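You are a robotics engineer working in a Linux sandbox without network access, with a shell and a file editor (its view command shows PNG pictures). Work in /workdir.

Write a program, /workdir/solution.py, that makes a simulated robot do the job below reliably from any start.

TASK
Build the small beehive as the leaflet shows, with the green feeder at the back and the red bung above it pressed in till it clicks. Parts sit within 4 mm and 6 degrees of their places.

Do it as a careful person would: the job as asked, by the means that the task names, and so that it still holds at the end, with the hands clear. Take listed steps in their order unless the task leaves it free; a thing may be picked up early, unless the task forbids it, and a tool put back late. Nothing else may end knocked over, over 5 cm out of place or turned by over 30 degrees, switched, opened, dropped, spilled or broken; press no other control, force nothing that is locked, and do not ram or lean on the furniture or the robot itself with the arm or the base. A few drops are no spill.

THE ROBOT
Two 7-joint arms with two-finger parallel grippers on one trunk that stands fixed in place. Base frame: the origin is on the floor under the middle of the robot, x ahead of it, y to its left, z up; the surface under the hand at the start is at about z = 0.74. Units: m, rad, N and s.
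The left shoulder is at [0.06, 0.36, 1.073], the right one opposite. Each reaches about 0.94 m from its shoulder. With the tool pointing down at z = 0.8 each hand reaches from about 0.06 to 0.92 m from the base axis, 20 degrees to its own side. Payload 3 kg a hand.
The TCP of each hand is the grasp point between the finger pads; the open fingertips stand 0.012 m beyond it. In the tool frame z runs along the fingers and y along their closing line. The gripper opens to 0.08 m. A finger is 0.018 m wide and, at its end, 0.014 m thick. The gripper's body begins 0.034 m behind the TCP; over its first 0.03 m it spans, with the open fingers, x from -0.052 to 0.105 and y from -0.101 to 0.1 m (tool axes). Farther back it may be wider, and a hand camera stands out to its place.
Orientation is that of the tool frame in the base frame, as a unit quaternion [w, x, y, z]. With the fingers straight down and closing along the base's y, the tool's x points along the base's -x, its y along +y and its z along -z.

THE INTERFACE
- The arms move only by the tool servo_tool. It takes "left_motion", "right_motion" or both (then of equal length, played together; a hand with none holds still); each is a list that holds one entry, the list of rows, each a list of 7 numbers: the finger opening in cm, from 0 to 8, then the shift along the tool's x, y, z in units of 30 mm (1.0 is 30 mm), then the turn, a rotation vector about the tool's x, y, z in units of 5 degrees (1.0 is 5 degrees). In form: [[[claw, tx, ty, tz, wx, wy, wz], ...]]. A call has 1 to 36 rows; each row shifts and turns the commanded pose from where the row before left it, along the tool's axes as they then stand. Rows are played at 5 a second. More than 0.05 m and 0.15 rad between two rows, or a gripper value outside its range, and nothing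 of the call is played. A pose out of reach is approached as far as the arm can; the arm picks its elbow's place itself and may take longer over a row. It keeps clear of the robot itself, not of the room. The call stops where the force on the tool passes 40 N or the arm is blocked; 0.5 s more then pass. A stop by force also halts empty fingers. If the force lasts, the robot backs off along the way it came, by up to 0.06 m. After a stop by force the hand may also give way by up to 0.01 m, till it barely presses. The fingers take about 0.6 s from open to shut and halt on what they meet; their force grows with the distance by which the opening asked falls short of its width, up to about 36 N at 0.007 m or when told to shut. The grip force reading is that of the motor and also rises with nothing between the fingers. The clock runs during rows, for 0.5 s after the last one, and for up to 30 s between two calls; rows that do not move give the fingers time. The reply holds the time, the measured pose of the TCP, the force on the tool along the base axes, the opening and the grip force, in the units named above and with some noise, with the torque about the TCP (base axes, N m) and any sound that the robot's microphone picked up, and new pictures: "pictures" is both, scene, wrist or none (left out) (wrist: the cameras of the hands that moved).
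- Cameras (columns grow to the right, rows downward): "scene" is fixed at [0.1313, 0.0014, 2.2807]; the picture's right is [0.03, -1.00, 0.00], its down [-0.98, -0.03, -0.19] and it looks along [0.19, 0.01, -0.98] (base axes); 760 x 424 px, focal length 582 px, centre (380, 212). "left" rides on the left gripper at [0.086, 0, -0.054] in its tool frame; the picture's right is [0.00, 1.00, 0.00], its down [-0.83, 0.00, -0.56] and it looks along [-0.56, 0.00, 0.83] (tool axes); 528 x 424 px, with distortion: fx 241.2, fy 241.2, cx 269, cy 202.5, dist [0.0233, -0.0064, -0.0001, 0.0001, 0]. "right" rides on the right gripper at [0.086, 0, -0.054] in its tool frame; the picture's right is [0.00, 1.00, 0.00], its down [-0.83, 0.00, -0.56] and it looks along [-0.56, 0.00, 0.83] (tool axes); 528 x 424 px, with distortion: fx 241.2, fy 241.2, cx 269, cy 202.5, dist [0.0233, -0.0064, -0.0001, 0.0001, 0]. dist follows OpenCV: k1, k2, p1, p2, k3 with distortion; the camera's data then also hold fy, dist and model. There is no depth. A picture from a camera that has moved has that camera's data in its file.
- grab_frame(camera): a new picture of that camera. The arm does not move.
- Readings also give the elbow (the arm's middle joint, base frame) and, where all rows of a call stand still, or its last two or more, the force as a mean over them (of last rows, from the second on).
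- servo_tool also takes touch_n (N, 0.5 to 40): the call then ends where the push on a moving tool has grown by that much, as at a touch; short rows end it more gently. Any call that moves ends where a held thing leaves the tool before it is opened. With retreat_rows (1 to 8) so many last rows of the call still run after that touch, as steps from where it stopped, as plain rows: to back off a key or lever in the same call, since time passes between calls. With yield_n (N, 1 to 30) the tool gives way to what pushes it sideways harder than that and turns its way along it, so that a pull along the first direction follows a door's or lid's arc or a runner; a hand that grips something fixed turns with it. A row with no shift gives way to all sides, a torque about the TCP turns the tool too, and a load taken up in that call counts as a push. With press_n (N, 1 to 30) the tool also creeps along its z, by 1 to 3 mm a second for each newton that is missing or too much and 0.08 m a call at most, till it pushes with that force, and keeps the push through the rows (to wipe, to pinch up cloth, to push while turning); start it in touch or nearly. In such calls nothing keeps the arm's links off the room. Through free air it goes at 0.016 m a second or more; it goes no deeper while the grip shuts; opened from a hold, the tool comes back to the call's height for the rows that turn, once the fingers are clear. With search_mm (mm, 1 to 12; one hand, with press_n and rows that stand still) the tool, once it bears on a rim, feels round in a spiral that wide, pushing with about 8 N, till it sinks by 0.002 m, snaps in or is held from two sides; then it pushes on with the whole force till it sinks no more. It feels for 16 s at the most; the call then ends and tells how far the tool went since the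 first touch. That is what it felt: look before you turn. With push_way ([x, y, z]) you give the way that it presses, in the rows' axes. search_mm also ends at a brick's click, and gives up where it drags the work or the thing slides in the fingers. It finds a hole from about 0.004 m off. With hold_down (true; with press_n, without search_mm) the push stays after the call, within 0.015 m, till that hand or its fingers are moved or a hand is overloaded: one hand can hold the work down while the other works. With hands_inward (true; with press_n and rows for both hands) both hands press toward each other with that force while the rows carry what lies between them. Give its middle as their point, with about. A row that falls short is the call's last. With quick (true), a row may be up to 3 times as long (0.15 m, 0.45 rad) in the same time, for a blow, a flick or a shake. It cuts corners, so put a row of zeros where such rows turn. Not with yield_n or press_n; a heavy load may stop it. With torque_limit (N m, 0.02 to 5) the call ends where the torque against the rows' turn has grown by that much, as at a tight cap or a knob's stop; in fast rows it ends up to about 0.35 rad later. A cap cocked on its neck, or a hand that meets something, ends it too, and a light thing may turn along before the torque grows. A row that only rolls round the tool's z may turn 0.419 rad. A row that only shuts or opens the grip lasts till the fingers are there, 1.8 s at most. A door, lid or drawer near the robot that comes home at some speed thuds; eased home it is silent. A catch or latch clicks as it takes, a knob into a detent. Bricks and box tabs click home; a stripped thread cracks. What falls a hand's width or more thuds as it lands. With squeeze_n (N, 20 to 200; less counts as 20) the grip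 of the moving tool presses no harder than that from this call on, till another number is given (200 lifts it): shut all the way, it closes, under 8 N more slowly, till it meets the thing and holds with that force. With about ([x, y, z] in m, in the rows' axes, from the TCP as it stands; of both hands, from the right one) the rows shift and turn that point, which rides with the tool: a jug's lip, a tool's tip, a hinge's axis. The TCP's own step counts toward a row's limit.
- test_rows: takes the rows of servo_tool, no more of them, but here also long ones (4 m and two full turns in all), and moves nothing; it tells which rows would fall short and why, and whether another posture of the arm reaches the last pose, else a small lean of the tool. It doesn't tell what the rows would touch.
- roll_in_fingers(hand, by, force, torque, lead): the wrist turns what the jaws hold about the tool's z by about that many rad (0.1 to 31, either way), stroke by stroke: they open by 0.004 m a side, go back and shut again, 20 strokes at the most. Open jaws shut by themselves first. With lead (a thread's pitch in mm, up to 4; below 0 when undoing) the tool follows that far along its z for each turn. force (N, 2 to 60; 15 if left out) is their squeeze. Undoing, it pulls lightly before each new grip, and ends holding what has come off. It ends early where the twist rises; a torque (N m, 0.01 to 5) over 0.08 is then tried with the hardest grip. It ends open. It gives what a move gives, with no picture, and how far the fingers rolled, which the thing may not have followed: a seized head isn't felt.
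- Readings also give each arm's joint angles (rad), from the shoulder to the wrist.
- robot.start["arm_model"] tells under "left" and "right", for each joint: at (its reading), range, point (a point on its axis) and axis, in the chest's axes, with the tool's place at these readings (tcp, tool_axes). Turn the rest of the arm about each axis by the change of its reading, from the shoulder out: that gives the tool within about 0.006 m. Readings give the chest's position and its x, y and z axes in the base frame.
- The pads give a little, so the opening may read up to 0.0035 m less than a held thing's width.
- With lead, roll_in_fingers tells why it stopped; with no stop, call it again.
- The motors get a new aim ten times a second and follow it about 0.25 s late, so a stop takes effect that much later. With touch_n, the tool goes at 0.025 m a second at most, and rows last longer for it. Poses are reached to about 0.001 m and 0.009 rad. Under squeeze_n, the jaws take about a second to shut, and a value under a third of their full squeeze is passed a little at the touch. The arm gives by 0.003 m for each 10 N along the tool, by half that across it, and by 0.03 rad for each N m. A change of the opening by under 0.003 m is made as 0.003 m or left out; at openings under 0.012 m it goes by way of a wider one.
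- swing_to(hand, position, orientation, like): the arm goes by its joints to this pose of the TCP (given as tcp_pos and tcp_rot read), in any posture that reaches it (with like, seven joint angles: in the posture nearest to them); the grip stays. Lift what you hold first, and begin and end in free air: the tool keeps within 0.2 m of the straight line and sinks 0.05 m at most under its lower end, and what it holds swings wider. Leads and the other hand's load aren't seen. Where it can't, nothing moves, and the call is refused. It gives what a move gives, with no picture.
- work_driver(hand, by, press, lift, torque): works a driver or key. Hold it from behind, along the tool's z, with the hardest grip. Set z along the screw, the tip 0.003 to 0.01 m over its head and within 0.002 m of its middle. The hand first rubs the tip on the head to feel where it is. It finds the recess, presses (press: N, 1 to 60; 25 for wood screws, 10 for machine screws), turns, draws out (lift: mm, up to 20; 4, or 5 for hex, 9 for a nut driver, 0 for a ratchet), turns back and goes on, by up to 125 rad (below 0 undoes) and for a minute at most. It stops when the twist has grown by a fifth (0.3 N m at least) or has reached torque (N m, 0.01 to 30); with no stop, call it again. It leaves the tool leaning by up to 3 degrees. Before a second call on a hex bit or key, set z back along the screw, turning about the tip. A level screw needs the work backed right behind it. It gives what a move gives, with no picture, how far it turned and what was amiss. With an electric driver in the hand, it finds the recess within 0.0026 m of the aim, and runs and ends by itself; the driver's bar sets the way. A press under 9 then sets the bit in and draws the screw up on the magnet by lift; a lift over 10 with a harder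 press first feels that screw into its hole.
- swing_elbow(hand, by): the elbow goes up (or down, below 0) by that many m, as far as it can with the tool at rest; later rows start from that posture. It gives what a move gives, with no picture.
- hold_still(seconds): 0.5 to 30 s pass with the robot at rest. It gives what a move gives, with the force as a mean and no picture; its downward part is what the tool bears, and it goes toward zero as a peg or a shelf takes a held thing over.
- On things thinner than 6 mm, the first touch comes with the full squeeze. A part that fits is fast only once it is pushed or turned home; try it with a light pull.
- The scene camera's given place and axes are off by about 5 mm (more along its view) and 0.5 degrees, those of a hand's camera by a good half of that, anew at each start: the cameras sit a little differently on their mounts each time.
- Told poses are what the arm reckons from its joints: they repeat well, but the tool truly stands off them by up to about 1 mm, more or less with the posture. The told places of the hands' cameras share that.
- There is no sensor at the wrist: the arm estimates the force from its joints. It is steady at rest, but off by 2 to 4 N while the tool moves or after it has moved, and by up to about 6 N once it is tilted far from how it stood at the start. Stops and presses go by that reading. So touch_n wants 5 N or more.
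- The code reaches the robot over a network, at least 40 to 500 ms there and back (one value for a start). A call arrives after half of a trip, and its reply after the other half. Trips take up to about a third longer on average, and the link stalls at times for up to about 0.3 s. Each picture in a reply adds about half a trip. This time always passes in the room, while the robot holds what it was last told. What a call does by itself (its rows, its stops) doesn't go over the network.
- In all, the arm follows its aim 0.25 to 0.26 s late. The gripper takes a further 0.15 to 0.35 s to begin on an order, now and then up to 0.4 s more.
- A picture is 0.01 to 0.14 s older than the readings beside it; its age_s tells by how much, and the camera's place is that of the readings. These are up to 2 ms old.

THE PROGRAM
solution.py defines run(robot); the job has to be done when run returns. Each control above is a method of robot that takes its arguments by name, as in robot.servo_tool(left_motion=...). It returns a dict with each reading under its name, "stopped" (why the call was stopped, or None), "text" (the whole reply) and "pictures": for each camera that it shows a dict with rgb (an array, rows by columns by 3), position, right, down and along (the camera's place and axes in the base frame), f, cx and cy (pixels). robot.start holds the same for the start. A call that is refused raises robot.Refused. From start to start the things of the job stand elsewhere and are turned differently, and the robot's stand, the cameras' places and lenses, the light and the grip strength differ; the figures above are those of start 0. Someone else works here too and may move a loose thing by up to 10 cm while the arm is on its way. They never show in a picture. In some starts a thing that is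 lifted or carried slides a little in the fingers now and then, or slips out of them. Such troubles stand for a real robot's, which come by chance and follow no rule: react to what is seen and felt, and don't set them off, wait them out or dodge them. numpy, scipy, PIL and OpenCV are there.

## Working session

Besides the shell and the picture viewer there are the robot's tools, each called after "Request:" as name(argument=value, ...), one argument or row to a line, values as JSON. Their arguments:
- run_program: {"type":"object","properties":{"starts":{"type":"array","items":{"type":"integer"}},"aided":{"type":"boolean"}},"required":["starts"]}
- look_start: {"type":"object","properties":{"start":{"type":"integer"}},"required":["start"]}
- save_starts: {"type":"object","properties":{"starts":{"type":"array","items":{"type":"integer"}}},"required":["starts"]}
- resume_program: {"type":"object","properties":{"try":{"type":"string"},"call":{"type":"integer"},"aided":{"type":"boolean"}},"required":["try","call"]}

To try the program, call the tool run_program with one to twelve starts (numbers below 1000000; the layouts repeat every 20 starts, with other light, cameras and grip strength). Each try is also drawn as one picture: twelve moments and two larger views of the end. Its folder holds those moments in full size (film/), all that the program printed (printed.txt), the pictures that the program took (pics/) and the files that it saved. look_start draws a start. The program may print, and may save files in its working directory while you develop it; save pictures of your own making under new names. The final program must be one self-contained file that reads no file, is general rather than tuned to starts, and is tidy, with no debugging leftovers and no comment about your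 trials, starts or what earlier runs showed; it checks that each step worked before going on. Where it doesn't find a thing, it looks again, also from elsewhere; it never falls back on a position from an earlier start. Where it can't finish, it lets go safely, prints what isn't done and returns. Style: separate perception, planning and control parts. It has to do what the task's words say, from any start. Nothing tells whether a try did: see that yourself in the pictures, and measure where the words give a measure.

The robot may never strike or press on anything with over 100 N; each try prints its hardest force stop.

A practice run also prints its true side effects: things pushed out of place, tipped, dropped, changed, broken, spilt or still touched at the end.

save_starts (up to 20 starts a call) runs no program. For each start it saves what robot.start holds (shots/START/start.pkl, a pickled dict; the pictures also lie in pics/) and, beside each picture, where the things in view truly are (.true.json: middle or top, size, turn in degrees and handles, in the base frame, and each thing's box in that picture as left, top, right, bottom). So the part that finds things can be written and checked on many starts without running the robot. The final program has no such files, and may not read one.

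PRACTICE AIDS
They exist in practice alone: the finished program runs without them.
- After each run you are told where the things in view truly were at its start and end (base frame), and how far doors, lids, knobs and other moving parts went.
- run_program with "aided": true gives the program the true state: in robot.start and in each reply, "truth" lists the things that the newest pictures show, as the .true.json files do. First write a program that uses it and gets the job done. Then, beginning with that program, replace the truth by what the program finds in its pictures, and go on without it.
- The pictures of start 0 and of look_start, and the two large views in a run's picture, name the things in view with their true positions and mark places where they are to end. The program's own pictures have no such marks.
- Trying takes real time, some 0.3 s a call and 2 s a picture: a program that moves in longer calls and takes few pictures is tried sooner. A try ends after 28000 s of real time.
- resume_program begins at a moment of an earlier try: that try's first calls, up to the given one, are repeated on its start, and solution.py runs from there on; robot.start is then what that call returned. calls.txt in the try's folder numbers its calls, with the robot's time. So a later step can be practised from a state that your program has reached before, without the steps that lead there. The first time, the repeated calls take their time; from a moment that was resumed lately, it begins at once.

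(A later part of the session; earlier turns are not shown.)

View /workdir/v/sc0.png

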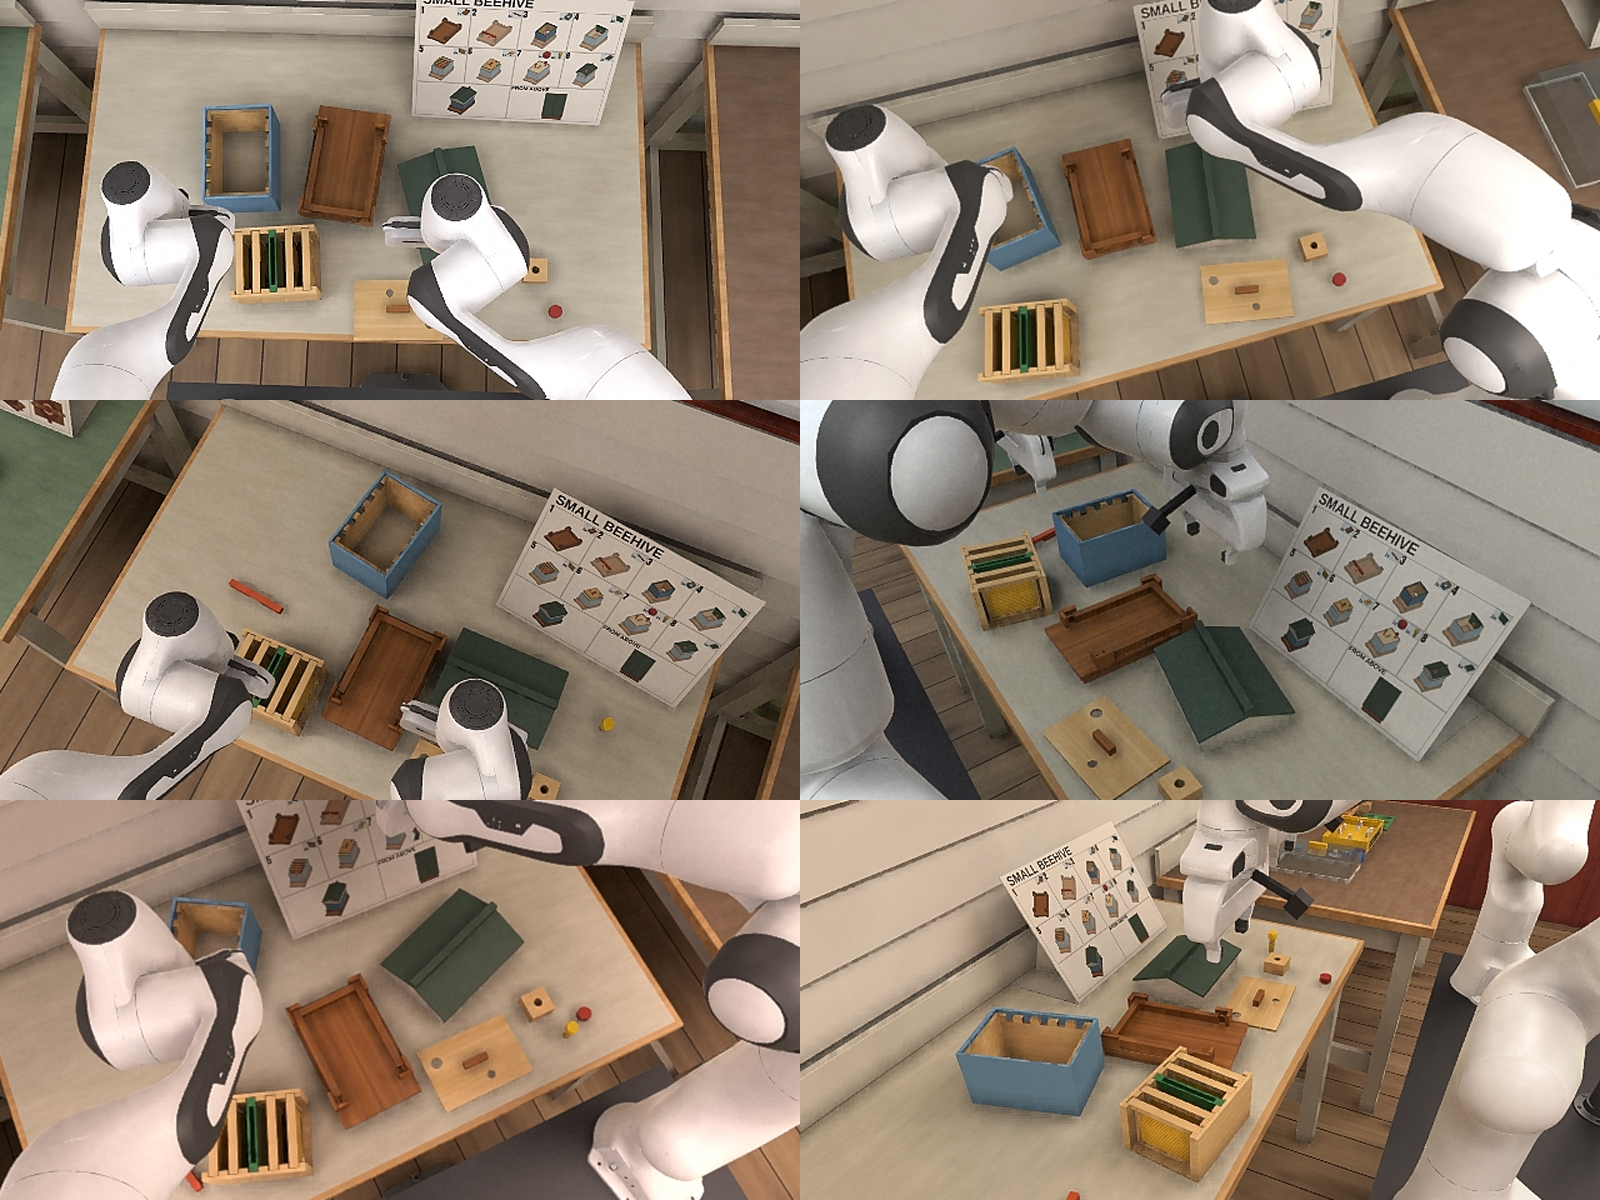

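```bash
cd /workdir; cat > /tmp/m2.py <<'E'
import pickle,cv2,numpy as np,json
names=['hive floor','entrance block','hive body','frame stand','crown board','queen cage','hive roof','feed bung','cage block','leaflet']
print(names)
for i in range(20):
    T={}
    for c in ('scene','left','right'):
        for x in json.load(open(f'shots/{i}/pics/000_{c}.true.json'))['things']: T.setdefault(x['name'],x)
    d=pickle.load(open(f'shots/{i}/start.pkl','rb'))
    print(i,' | '.join(('%.2f,%.2f,%d'%(T[n]['centre'][0],T[n]['centre'][1],T[n]['yaw']) if n in T else '-') for n in names), 'z',T['hive floor']['foot_top_z'][0], 'sz',T['hive floor']['size'],T['hive body']['size'])
for i in range(20):
    d=pickle.load(open(f'shots/{i}/start.pkl','rb'))
    p=d['pictures']
    print(i,d['left_tcp_pos'],d['right_tcp_pos'],d['chest position'],p['scene']['position'],p['scene']['f'],p['scene']['rgb'].shape,p['left']['f'],p['right']['f'],p['left']['rgb'].shape)
E
python3 /tmp/m2.py
```

```text
['hive floor', 'entrance block', 'hive body', 'frame stand', 'crown board', 'queen cage', 'hive roof', 'feed bung', 'cage block', 'leaflet']
0 0.64,0.14,83 | 0.48,0.52,-113 | 0.64,0.36,-86 | 0.41,0.27,5 | 0.33,0.01,-178 | 0.33,-0.13,173 | 0.56,-0.09,-74 | 0.34,-0.32,-135 | 0.42,-0.28,-90 | - z 0.74 sz [0.16, 0.255, 0.055] [0.143, 0.202, 0.113]
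1 0.70,0.13,90 | 0.56,0.56,143 | 0.72,0.34,-81 | 0.42,0.35,-10 | 0.42,-0.11,-10 | 0.55,-0.38,124 | 0.64,-0.09,81 | 0.39,-0.31,168 | 0.47,-0.28,-90 | 0.91,-0.23,-93 z 0.74 sz [0.16, 0.255, 0.055] [0.143, 0.202, 0.113]
2 0.60,0.15,-92 | 0.66,0.48,-97 | 0.88,0.27,-101 | 0.50,0.35,0 | 0.45,-0.05,-3 | 0.69,-0.29,160 | 0.67,-0.07,-1 | 0.44,-0.20,116 | 0.52,-0.23,-90 | - z 0.74 sz [0.16, 0.255, 0.055] [0.143, 0.202, 0.113]
3 0.53,0.04,-91 | 0.53,0.45,-167 | 0.65,0.29,-93 | 0.40,0.29,-13 | 0.37,-0.18,6 | 0.32,-0.35,80 | 0.60,-0.19,166 | 0.30,-0.40,14 | 0.42,-0.33,-90 | 0.86,-0.29,-87 z 0.74 sz [0.16, 0.255, 0.055] [0.143, 0.202, 0.113]
4 0.44,0.04,-88 | 0.39,0.41,14 | 0.71,0.21,-121 | 0.36,0.26,-20 | 0.32,-0.17,0 | 0.29,-0.35,104 | 0.53,-0.22,20 | 0.31,-0.40,158 | 0.37,-0.33,-90 | 0.80,-0.16,-91 z 0.74 sz [0.16, 0.255, 0.055] [0.143, 0.202, 0.113]
5 0.60,0.15,-82 | 0.55,0.62,102 | 0.78,0.36,106 | 0.47,0.35,-6 | 0.51,-0.07,5 | 0.56,-0.31,146 | 0.69,-0.10,2 | 0.40,-0.22,-94 | 0.52,-0.23,-90 | - z 0.74 sz [0.16, 0.255, 0.055] [0.143, 0.202, 0.113]
6 0.54,0.03,-92 | 0.66,0.43,154 | 0.80,0.20,24 | 0.51,0.31,-2 | 0.48,-0.18,-3 | 0.38,-0.31,-65 | 0.69,-0.24,-176 | 0.45,-0.36,67 | 0.52,-0.33,-90 | 0.96,-0.23,-89 z 0.74 sz [0.16, 0.255, 0.055] [0.143, 0.202, 0.113]
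7 0.54,-0.00,-87 | 0.44,0.40,-96 | 0.80,0.13,158 | 0.41,0.20,-2 | 0.41,-0.23,2 | 0.52,-0.45,-27 | 0.61,-0.28,-4 | 0.45,-0.45,163 | 0.47,-0.38,-90 | 0.87,-0.35,-80 z 0.74 sz [0.16, 0.255, 0.055] [0.143, 0.202, 0.113]
8 0.49,0.14,-88 | 0.37,0.52,-159 | 0.68,0.36,-132 | 0.36,0.34,-3 | 0.37,-0.06,-6 | - | 0.58,-0.14,18 | 0.36,-0.26,-176 | 0.42,-0.23,-90 | 0.81,-0.17,-89 z 0.74 sz [0.16, 0.255, 0.055] [0.143, 0.202, 0.113]
9 0.58,0.17,-88 | 0.55,0.61,15 | 0.69,0.42,153 | 0.43,0.40,-3 | 0.44,-0.05,1 | 0.39,-0.25,136 | 0.64,-0.11,-4 | 0.36,-0.33,-70 | 0.47,-0.23,-90 | 0.86,-0.14,-92 z 0.74 sz [0.16, 0.255, 0.055] [0.143, 0.202, 0.113]
10 0.54,0.19,-94 | 0.57,0.61,-9 | 0.71,0.43,22 | 0.49,0.41,-2 | 0.40,-0.02,5 | 0.63,-0.22,46 | 0.60,-0.04,0 | 0.36,-0.19,109 | 0.47,-0.17,-90 | 0.88,-0.12,-83 z 0.74 sz [0.16, 0.255, 0.055] [0.143, 0.202, 0.113]
11 0.48,0.10,-97 | 0.47,0.45,169 | 0.62,0.29,94 | 0.37,0.31,4 | 0.35,-0.12,4 | 0.28,0.05,0 | 0.55,-0.15,-1 | 0.36,-0.34,111 | 0.42,-0.28,-90 | 0.79,-0.14,-80 z 0.74 sz [0.16, 0.255, 0.055] [0.143, 0.202, 0.113]
12 0.70,0.11,90 | 0.68,0.53,-127 | 0.84,0.36,102 | 0.57,0.32,9 | 0.50,-0.10,6 | 0.50,-0.36,81 | 0.70,-0.11,-3 | 0.46,-0.26,-1 | 0.57,-0.28,-90 | 0.96,-0.26,-79 z 0.74 sz [0.16, 0.255, 0.055] [0.143, 0.202, 0.113]
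13 0.64,0.21,-90 | 0.45,0.56,-5 | 0.72,0.47,-150 | 0.47,0.43,-15 | 0.47,0.01,8 | 0.66,-0.21,39 | 0.67,-0.02,3 | 0.44,-0.17,-104 | 0.52,-0.17,-90 | 0.93,-0.14,-92 z 0.74 sz [0.16, 0.255, 0.055] [0.143, 0.202, 0.113]
14 0.54,0.19,-95 | 0.74,0.61,16 | 0.64,0.41,5 | 0.46,0.40,0 | 0.47,-0.01,0 | 0.55,-0.19,-8 | 0.72,-0.12,-2 | 0.46,-0.20,166 | 0.55,-0.23,-75 | 0.95,-0.05,-87 z 0.74 sz [0.16, 0.255, 0.055] [0.143, 0.202, 0.113]
15 0.63,0.01,82 | 0.54,0.38,8 | 0.67,0.22,0 | 0.46,0.23,6 | 0.46,-0.22,-2 | 0.46,0.04,141 | 0.65,-0.26,3 | 0.45,-0.42,-128 | 0.52,-0.38,-90 | 0.92,-0.24,-98 z 0.74 sz [0.16, 0.255, 0.055] [0.143, 0.202, 0.113]
16 0.65,0.03,-90 | 0.57,0.45,178 | 0.80,0.29,100 | 0.56,0.22,-4 | 0.50,-0.19,3 | 0.50,-0.32,37 | 0.74,-0.23,177 | 0.50,-0.40,-97 | 0.57,-0.33,-90 | 0.97,-0.29,-95 z 0.74 sz [0.16, 0.255, 0.055] [0.143, 0.202, 0.113]
17 0.65,0.14,90 | 0.49,0.55,-171 | 0.81,0.36,95 | 0.52,0.35,11 | 0.47,-0.06,-4 | 0.58,-0.34,12 | 0.68,-0.17,169 | 0.43,-0.24,-93 | 0.52,-0.23,-90 | 0.95,-0.15,-90 z 0.74 sz [0.16, 0.255, 0.055] [0.143, 0.202, 0.113]
18 0.68,0.06,91 | 0.53,0.49,134 | 0.76,0.31,-177 | 0.53,0.28,7 | 0.55,-0.18,0 | 0.64,-0.43,4 | 0.76,-0.31,92 | 0.50,-0.36,-94 | 0.57,-0.33,-90 | 1.00,-0.21,-87 z 0.74 sz [0.16, 0.255, 0.055] [0.143, 0.202, 0.113]
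19 0.59,0.08,-89 | 0.71,0.49,-43 | 0.71,0.31,-6 | 0.47,0.32,-5 | 0.46,-0.12,-10 | 0.40,-0.33,-88 | 0.68,-0.17,2 | 0.53,-0.38,-178 | 0.52,-0.28,-90 | - z 0.74 sz [0.16, 0.255, 0.055] [0.143, 0.202, 0.113]
0 [0.428, 0.3987, 1.0203] [0.4052, -0.066, 1.0689] [-0.0, -0.0001, 1.0729] [1.3130e-01 1.4000e-03 2.2807e+00] 582.5 (424, 760, 3) 241.2 241.2 (424, 528, 3)
1 [0.603, 0.3484, 1.0601] [0.6403, -0.114, 1.087] [0.0, 0.0, 1.073] [0.1789 0.0501 1.9062] 439.3 (424, 760, 3) 241.2 241.2 (424, 528, 3)
2 [0.4373, 0.3674, 1.0154] [0.4831, -0.0428, 1.0149] [-0.0003, 0.0, 1.073] [ 0.2462 -0.0459  2.1896] 582.5 (424, 760, 3) 241.2 241.2 (424, 528, 3)
3 [0.4847, 0.2697, 0.9993] [0.5981, -0.1515, 1.0442] [0.0001, -0.0, 1.073] [ 0.1393 -0.7692  1.5478] 483.7 (424, 760, 3) 241.2 241.2 (424, 528, 3)
4 [0.5063, 0.2343, 1.0377] [0.6176, -0.2175, 1.0751] [-0.0001, -0.0001, 1.073] [0.106  0.093  1.8504] 473.8 (424, 760, 3) 241.2 241.2 (424, 528, 3)
5 [0.4371, 0.2882, 1.0779] [0.5011, -0.1212, 1.0614] [0.0001, 0.0, 1.0731] [0.1667 0.9464 1.4311] 451.7 (424, 760, 3) 241.2 241.2 (424, 528, 3)
6 [0.5533, 0.329, 1.0735] [0.6378, -0.2035, 1.071] [-0.0001, 0.0, 1.0731] [0.1927 0.3246 2.2231] 560.0 (424, 760, 3) 241.2 241.2 (424, 528, 3)
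7 [0.5748, 0.1901, 1.0698] [0.5225, -0.2636, 0.995] [0.0002, 0.0, 1.073] [ 0.2438 -0.2443  1.8874] 459.4 (424, 760, 3) 241.2 241.2 (424, 528, 3)
8 [0.5247, 0.4194, 1.0974] [0.4832, -0.0462, 0.9989] [0.0001, 0.0, 1.073] [0.2044 0.1146 1.8755] 511.2 (424, 760, 3) 241.2 241.2 (424, 528, 3)
9 [0.4329, 0.4614, 0.9973] [0.6058, 0.0205, 1.0435] [0.0, -0.0002, 1.073] [-0.0635 -0.9468  2.1634] 582.5 (424, 760, 3) 241.2 241.2 (424, 528, 3)
10 [0.504, 0.4704, 1.0567] [0.5411, 0.0229, 1.0396] [0.0, -0.0001, 1.0729] [0.0463 0.8937 1.4175] 554.8 (424, 760, 3) 241.2 241.2 (424, 528, 3)
11 [0.406, 0.5181, 1.0691] [0.5673, -0.0013, 1.0619] [-0.0, -0.0001, 1.0728] [ 0.1109 -1.3883  1.7932] 582.5 (424, 760, 3) 241.2 241.2 (424, 528, 3)
12 [0.6175, 0.3107, 0.9928] [0.6061, -0.198, 1.0319] [-0.0, -0.0, 1.0731] [ 0.3065 -0.0206  1.9352] 582.5 (424, 760, 3) 241.2 241.2 (424, 528, 3)
13 [0.5031, 0.3876, 1.0251] [0.6331, 0.0053, 1.0483] [-0.0, -0.0, 1.0731] [0.0083 0.9405 1.2652] 559.3 (424, 760, 3) 241.2 241.2 (424, 528, 3)
14 [0.4113, 0.4054, 1.0652] [0.5831, -0.0214, 1.0909] [-0.0, -0.0002, 1.0729] [0.3351 0.194  1.8942] 399.0 (424, 760, 3) 241.2 241.2 (424, 528, 3)
15 [0.4656, 0.3606, 0.9965] [0.5776, -0.1494, 1.0854] [0.0001, 0.0001, 1.0732] [ 0.2074 -0.2349  2.1527] 582.5 (424, 760, 3) 241.2 241.2 (424, 528, 3)
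16 [0.6098, 0.2747, 1.032] [0.63, -0.294, 1.0065] [0.0001, 0.0, 1.073] [0.3363 0.0391 1.8887] 482.7 (424, 760, 3) 241.2 241.2 (424, 528, 3)
17 [0.4945, 0.3512, 1.0724] [0.5906, -0.1108, 1.0786] [-0.0001, 0.0001, 1.0731] [ 0.1647 -0.8658  1.7169] 582.5 (424, 760, 3) 241.2 241.2 (424, 528, 3)
18 [0.5581, 0.328, 1.0764] [0.6736, -0.1815, 1.0659] [0.0001, -0.0, 1.0729] [ 0.3406 -0.6638  1.574 ] 513.9 (424, 760, 3) 241.2 241.2 (424, 528, 3)
19 [0.4581, 0.3166, 1.0758] [0.4071, -0.0547, 1.0715] [-0.0001, -0.0001, 1.0729] [ 0.1394 -0.1192  1.8591] 582.5 (424, 760, 3) 241.2 241.2 (424, 528, 3)
```

View /workdir/v/sc1.png

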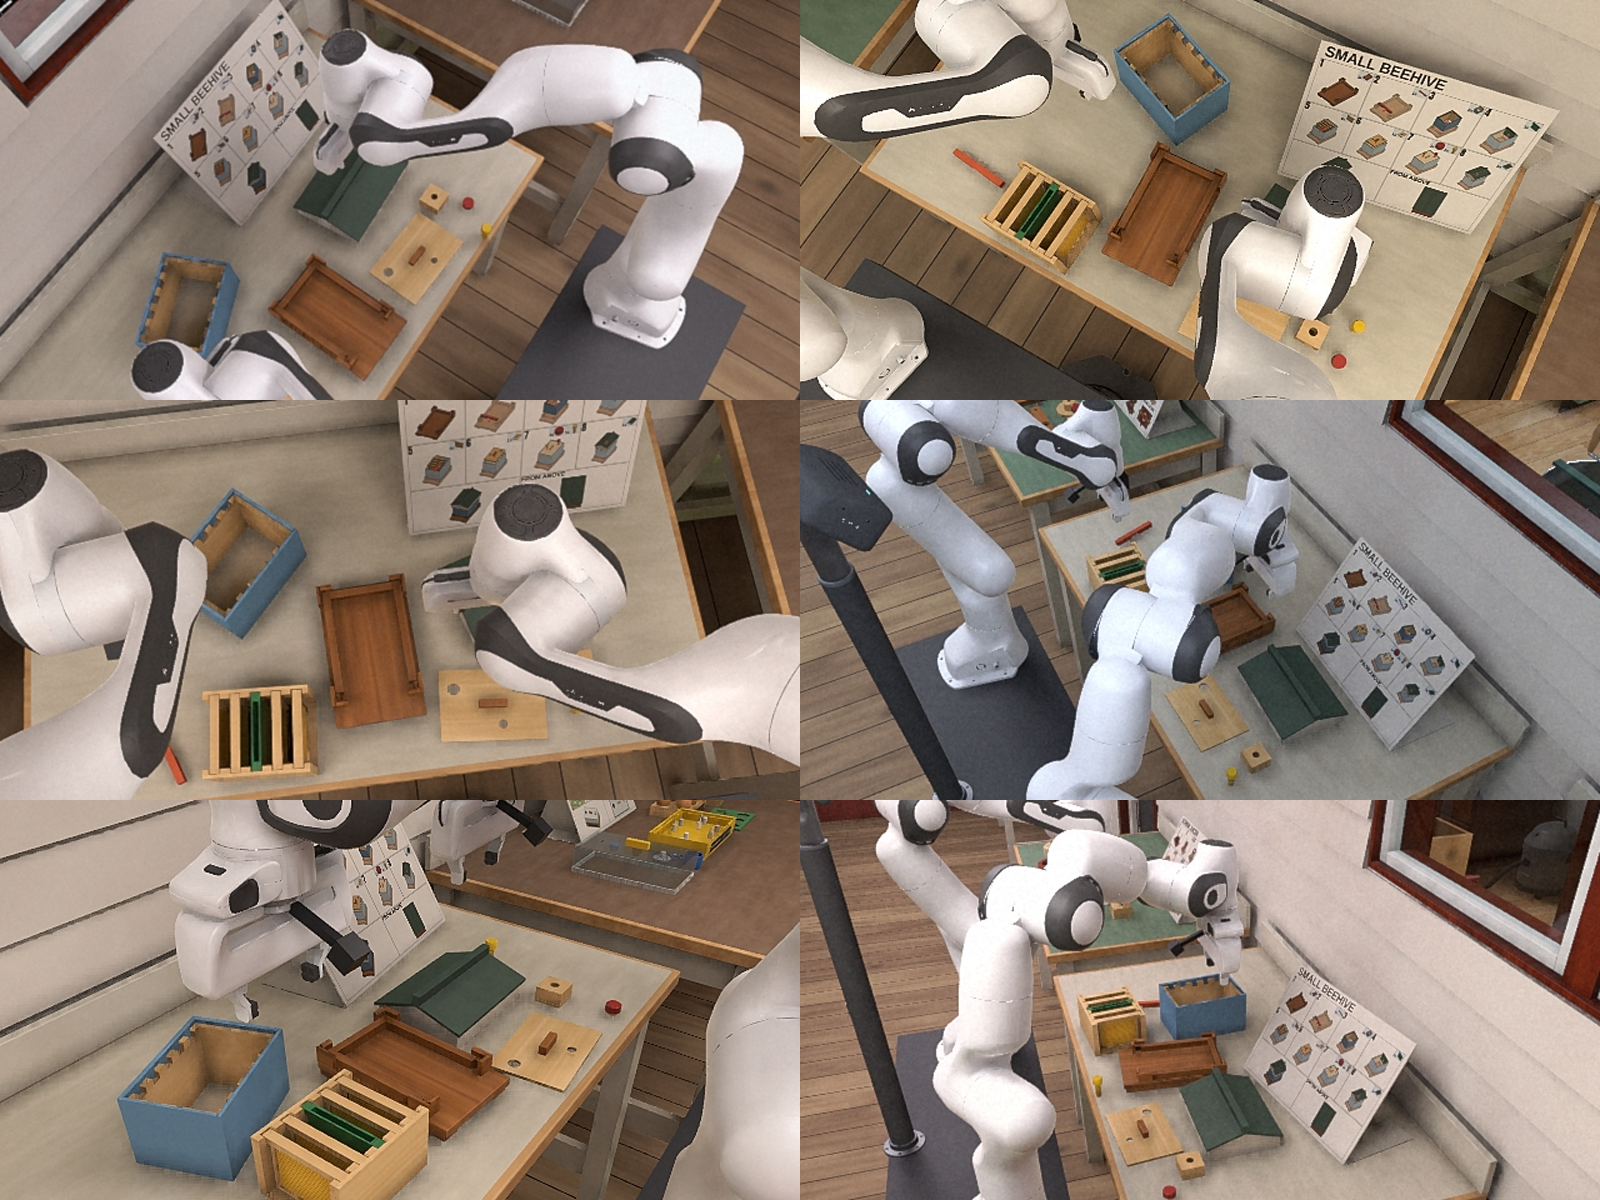

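Request:
look_start(
  start=3,
)

```text
time: 0.0
left_tcp_pos: [0.4847, 0.2697, 0.9993]
left_tcp_rot: [0.0, 0.0, 1.0, 0.0]
left_contact_force: [0.0, 0.0, 0.0]
left_ft_torque: [0.0, 0.0, 0.0]
left_gripper_width: 0.08
left_gripper_force: 0.0
left_joint angles: [0.101, -0.243, 0.108, 2.538, 0.035, 0.845, 0.183]
left_elbow: [0.063, 0.351, 1.3991]
right_tcp_pos: [0.5981, -0.1515, 1.0442]
right_tcp_rot: [0.0, -0.001, 1.0, 0.0]
right_contact_force: [0.0, 0.0, 0.0]
right_ft_torque: [0.0, 0.0, 0.0]
right_gripper_width: 0.08
right_gripper_force: 0.0
right_joint angles: [0.29, 0.113, 0.084, 1.998, -0.012, 1.031, 0.377]
right_elbow: [0.1699, -0.32, 1.3781]
chest position: [0.0001, -0.0, 1.073]
chest axes: [[1.0, 0.0, 0.0], [0.0, 1.0, 0.0], [0.0, 0.0, 1.0]]
pictures: runs/002_start3/pics/000_scene.png, runs/002_start3/pics/000_right.png, runs/002_start3/pics/000_left.png
```

```bash
cd /workdir; mkdir -p dev; cat > dev/lib0.py <<'E'
import numpy as np, cv2, pickle, os, time
from scipy.spatial.transform import Rotation as Rot
def q2R(q): return Rot.from_quat([q[1],q[2],q[3],q[0]]).as_matrix()
def R2q(R):
    q=Rot.from_matrix(R).as_quat(); return [q[3],q[0],q[1],q[2]]
DOWN=np.diag([-1.,1,-1])
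def Rz(a): return Rot.from_euler('z',a,degrees=True).as_matrix()
def Ry(a): return Rot.from_euler('y',a,degrees=True).as_matrix()
def Rx(a): return Rot.from_euler('x',a,degrees=True).as_matrix()
CAM=np.array([0.086,0,-0.054]); ALONG=np.array([-0.5614,0,0.8276])
class Bot:
    def __init__(s,robot):
        s.r=robot; s.last=robot.start; s.claw={'left':8,'right':8}; s.n=0
    def pose(s,h): return np.array(s.last[h+'_tcp_pos']),q2R(s.last[h+'_tcp_rot'])
    def rows(s,h,p,R,step=0.04,astep=0.13):
        p0,R0=s.pose(h); rv=Rot.from_matrix(R0.T@R).as_rotvec()
        n=max(1,int(np.ceil(max(np.linalg.norm(p-p0)/step,np.linalg.norm(rv)/astep))))
        out=[];Rc=R0
        for i in range(n):
            out.append([s.claw[h],*(Rc.T@(p-p0)/n/0.03),*(np.degrees(rv/n)/5)])
            Rc=Rc@Rot.from_rotvec(rv/n).as_matrix()
        return [[float(x) for x in r] for r in out]
    def move(s,h,p,R,pictures='none',step=0.04,**kw):
        p=np.array(p,float)
        rows=s.rows(h,p,R,step)
        while rows:
            s.last=s.r.servo_tool(**{h+'_motion':[rows[:36]]},pictures='none',**kw); rows=rows[36:]
            if s.last['stopped']: print('STOP',s.last['stopped']); break
        e=np.linalg.norm(s.pose(h)[0]-p)
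        if e>0.003: print('off',h,p,e, s.last['text'][-300:])
        return s.last
    def snap(s,h,name):
        r=s.r.grab_frame(camera=h); pic=r['pictures'][h]
        pickle.dump({'pic':pic,'truth':r.get('truth'),'tcp':s.pose(h) if h!='scene' else None},open(name+'.pkl','wb'))
        cv2.imwrite(name+'.png',pic['rgb'][...,::-1]); return pic
    def look(s,h,tgt,dist,yaw=0,pitch=0):
        R=Rz(yaw)@Ry(-pitch)@DOWN
        return np.array(tgt)-R@ALONG*dist-R@CAM,R
E
cat dev/lib0.py > solution.py; cat >> solution.py <<'E'
def run(robot):
    print(os.getcwd(), os.listdir('.'), os.path.exists('/workdir/dev/lib0.py'), os.cpu_count())
    print(robot.start['truth'])
    b=Bot(robot)
    c=np.array([0.856,-0.287,0.873]); yaw=3
    up=Rz(yaw)@np.array([0.193,0,0.265]); up/=np.linalg.norm(up); lat=Rz(yaw)@np.array([0,1.,0])
    p,R=b.look('right',c,0.27,yaw,20); b.move('right',p,R); b.snap('right','leaf_all')
    print(b.last['text'])
    for j,v in enumerate((0.08,-0.0,-0.07)):
        for i,u in enumerate((0.15,0.05,-0.05,-0.15)):
            if j==2 and i in (0,3): continue
            p,R=b.look('right',c+up*v+lat*u,0.155 if j<2 else 0.2,yaw,20); b.move('right',p,R); b.snap('right',f'leaf_{j}{i}')
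E
```

```text
(no output)
```

Request:
run_program(
  starts=[3],
  aided=true,
)

```text
start 3: the program ran to its end; ended at 25 s after 22 calls; force stops 0; side effects: none; picture: runs/003_start3/film.png
truly, at the start (base frame, m): hive floor middle [0.53, 0.045, 0.767], turned -91.0 degrees; entrance block middle [0.533, 0.448, 0.748], turned -167.0 degrees; hive body middle [0.649, 0.293, 0.796], turned -93.0 degrees; comb frame middle [0.413, 0.354, 0.793], turned -13.0 degrees; comb frame middle [0.405, 0.321, 0.793], turned -13.0 degrees; comb frame middle [0.391, 0.254, 0.793], turned -13.0 degrees; comb frame middle [0.383, 0.221, 0.793], turned -13.0 degrees; frame feeder middle [0.398, 0.287, 0.793], turned -13.0 degrees; crown board middle [0.368, -0.178, 0.751], turned 6.0 degrees; queen cage middle [0.319, -0.351, 0.767], turned 80.0 degrees; hive roof middle [0.598, -0.191, 0.782], turned 166.0 degrees; feed bung middle [0.304, -0.403, 0.75], turned 14.0 degrees; frame stand middle [0.398, 0.287, 0.789], turned -13.0 degrees; leaflet middle [0.856, -0.287, 0.873], turned -87.0 degrees; cage block middle [0.42, -0.325, 0.755], turned -90.0 degrees
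truly, at the end (base frame, m): hive floor middle [0.53, 0.045, 0.767], turned -91.0 degrees; entrance block middle [0.533, 0.448, 0.748], turned -167.0 degrees; hive body middle [0.649, 0.293, 0.796], turned -93.0 degrees; comb frame middle [0.413, 0.354, 0.793], turned -13.0 degrees; comb frame middle [0.405, 0.321, 0.793], turned -13.0 degrees; comb frame middle [0.391, 0.254, 0.793], turned -13.0 degrees; comb frame middle [0.383, 0.221, 0.793], turned -13.0 degrees; frame feeder middle [0.398, 0.287, 0.793], turned -13.0 degrees; crown board middle [0.368, -0.178, 0.751], turned 6.0 degrees; queen cage middle [0.319, -0.351, 0.767], turned 80.0 degrees; hive roof middle [0.598, -0.191, 0.782], turned 166.0 degrees; feed bung middle [0.304, -0.403, 0.75], turned 14.0 degrees; leaflet middle [0.856, -0.287, 0.873], turned -87.0 degrees; frame stand middle [0.398, 0.287, 0.789], turned -13.0 degrees; cage block middle [0.42, -0.325, 0.755], turned -90.0 degrees
 frame', 'centre': [0.413, 0.354, 0.793], 'size': [0.129, 0.015, 0.086], 'yaw': -13.0, 'tilt': 0, 'foot_top_z': [0.75, 0.836]}, {'name': 'comb frame', 'centre': [0.405, 0.321, 0.793], 'size': [0.129, 0.015, 0.086], 'yaw': -13.0, 'tilt': 0, 'foot_top_z': [0.75, 0.836]}, {'name': 'comb frame', 'centre': [0.391, 0.254, 0.793], 'size': [0.129, 0.015, 0.086], 'yaw': -13.0, 'tilt': 0, 'foot_top_z': [0.75, 0.836]}, {'name': 'comb frame', 'centre': [0.383, 0.221, 0.793], 'size': [0.129, 0.015, 0.086], 'yaw': -13.0, 'tilt': 0, 'foot_top_z': [0.75, 0.836]}, {'name': 'frame feeder', 'centre': [0.398, 0.287, 0.793], 'size': [0.129, 0.015, 0.086], 'yaw': -13.0, 'tilt': 0, 'foot_top_z': [0.75, 0.836]}, {'name': 'crown board', 'centre': [0.368, -0.178, 0.751], 'size': [0.129, 0.188, 0.023], 'yaw': 6.0, 'tilt': 0, 'foot_top_z':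 [0.74, 0.763]}, {'name': 'queen cage', 'centre': [0.319, -0.351, 0.767], 'size': [0.024, 0.024, 0.055], 'yaw': 80.0, 'tilt': 0, 'foot_top_z': [0.74, 0.795]}, {'name': 'hive roof', 'centre': [0.598, -0.191, 0.782], 'size': [0.174, 0.232, 0.083], 'yaw': 166.0, 'tilt': 0, 'foot_top_z': [0.74, 0.823]}, {'name': 'feed bung', 'centre': [0.304, -0.403, 0.75], 'size': [0.028, 0.028, 0.02], 'yaw': 14.0, 'tilt': 0, 'foot_top_z': [0.74, 0.76]}, {'name': 'frame stand', 'centre': [0.398, 0.287, 0.789], 'size': [0.143, 0.174, 0.098], 'yaw': -13.0, 'tilt': 0, 'foot_top_z': [0.74, 0.838]}, {'name': 'leaflet', 'centre': [0.856, -0.287, 0.873], 'size': [0.42, 0.193, 0.265], 'yaw': -87.0, 'tilt': 0, 'foot_top_z': [0.74, 1.005]}, {'name': 'cage block', 'centre': [0.42, -0.325, 0.755], 'size': [0.05, 0.05, 0.03], 'yaw': -90.0, 'tilt': 0, 'foot_top_z': [0.74, 0.77]}]
time: 1.8
left_tcp_pos: [0.4846, 0.2697, 0.9994]
left_tcp_rot: [0.0, 0.0, 1.0, 0.0]
left_contact_force: [0.4, 0.8, -0.2]
left_ft_torque: [-0.06, 0.02, 0.01]
left_gripper_width: 0.08
left_gripper_force: 0.1
left_joint angles: [0.101, -0.243, 0.108, 2.538, 0.035, 0.845, 0.183]
left_elbow: [0.063, 0.351, 1.3991]
right_tcp_pos: [0.7367, -0.2934, 1.0098]
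right_tcp_rot: [0.174, -0.026, 0.984, 0.004]
right_contact_force: [-1.1, 2.6, -0.9]
right_ft_torque: [-0.41, -0.08, 0.06]
right_gripper_width: 0.08
right_gripper_force: 0.1
right_joint angles: [0.115, 0.311, -0.016, 1.932, -0.028, 0.552, 0.07]
right_elbow: [0.234, -0.3409, 1.3491]
right joints allow a turn about the tool's z of: [2.618, -4.189]
chest position: [-0.0001, 0.0001, 1.073]
chest axes: [[1.0, 0.0, 0.0002], [0.0, 1.0, -0.0001], [-0.0002, 0.0001, 1.0]]
```

```bash
cd /workdir; ls -R runs/003_start3 | head -60; head -c 400 runs/003_start3/printed.txt; cat runs/003_start3/calls.txt | head
```

```text
runs/003_start3:
calls.txt
film
film.png
leaf_00.pkl
leaf_00.png
leaf_01.pkl
leaf_01.png
leaf_02.pkl
leaf_02.png
leaf_03.pkl
leaf_03.png
leaf_10.pkl
leaf_10.png
leaf_11.pkl
leaf_11.png
leaf_12.pkl
leaf_12.png
leaf_13.pkl
leaf_13.png
leaf_21.pkl
leaf_21.png
leaf_22.pkl
leaf_22.png
leaf_all.pkl
leaf_all.png
pics
printed.txt
solution.py

runs/003_start3/film:
00_0s.png
01_0s.png
02_5s.png
03_5s.png
04_11s.png
05_11s.png
06_17s.png
07_17s.png
08_25s.png
09_25s.png
10_25s.png
11_25s.png

runs/003_start3/pics:
000_left.json
000_left.png
000_right.json
000_right.png
000_scene.json
000_scene.png
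002_right.json
002_right.png
004_right.json
004_right.png
007_right.json
007_right.png
009_right.json
009_right.png
012_right.json
/workdir/runs/003_start3 ['.link', 'solution.py', 'printed.txt', 'pics'] True 2
[{'name': 'hive floor', 'centre': [0.53, 0.045, 0.767], 'size': [0.16, 0.255, 0.055], 'yaw': -91.0, 'tilt': 0, 'foot_top_z': [0.74, 0.795]}, {'name': 'entrance block', 'centre': [0.533, 0.448, 0.748], 'size': [0.129, 0.014, 0.016], 'yaw': -167.0, 'tilt': 0, 'foot_top_z': [0.74, 0.755]}, {'name': 'hive body', 'centre': 1 1.8 s servo_tool
2 2.1 s grab_frame
3 5.0 s servo_tool
4 5.2 s grab_frame
5 7.7 s servo_tool
6 7.9 s grab_frame
7 9.3 s servo_tool
8 9.6 s grab_frame
9 11.0 s servo_tool
10 11.2 s grab_frame
```

View /workdir/runs/003_start3/film.png

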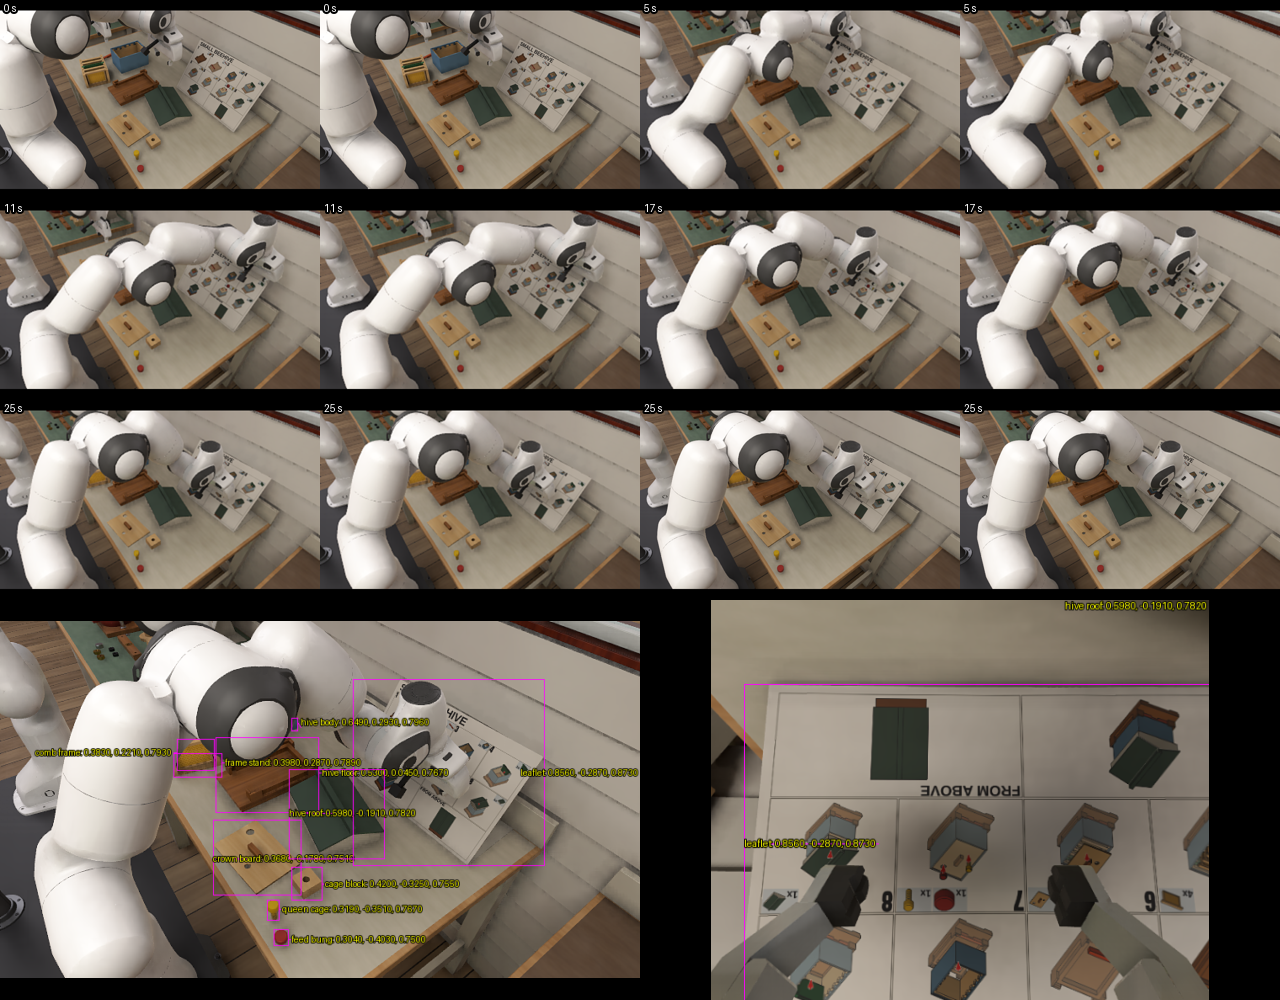

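```bash
cd /workdir; cat > /tmp/l.py <<'E'
import cv2,numpy as np
def g(n):
    im=cv2.imread(f'runs/003_start3/{n}.png')[::-1,::-1]
    im=im[110:330,130:390]
    im=cv2.convertScaleAbs(im,alpha=1.5)
    return cv2.resize(im,None,fx=3,fy=3,interpolation=cv2.INTER_CUBIC)
for j in (0,1):
    cv2.imwrite(f'v/leaf{j}.png',np.vstack([np.hstack([g(f'leaf_{j}{i}') for i in r]) for r in ((0,1),(2,3))]))
cv2.imwrite('v/leaf2.png',np.hstack([g('leaf_21'),g('leaf_22')]))
E
python3 /tmp/l.py
```

```text
(no output)
```

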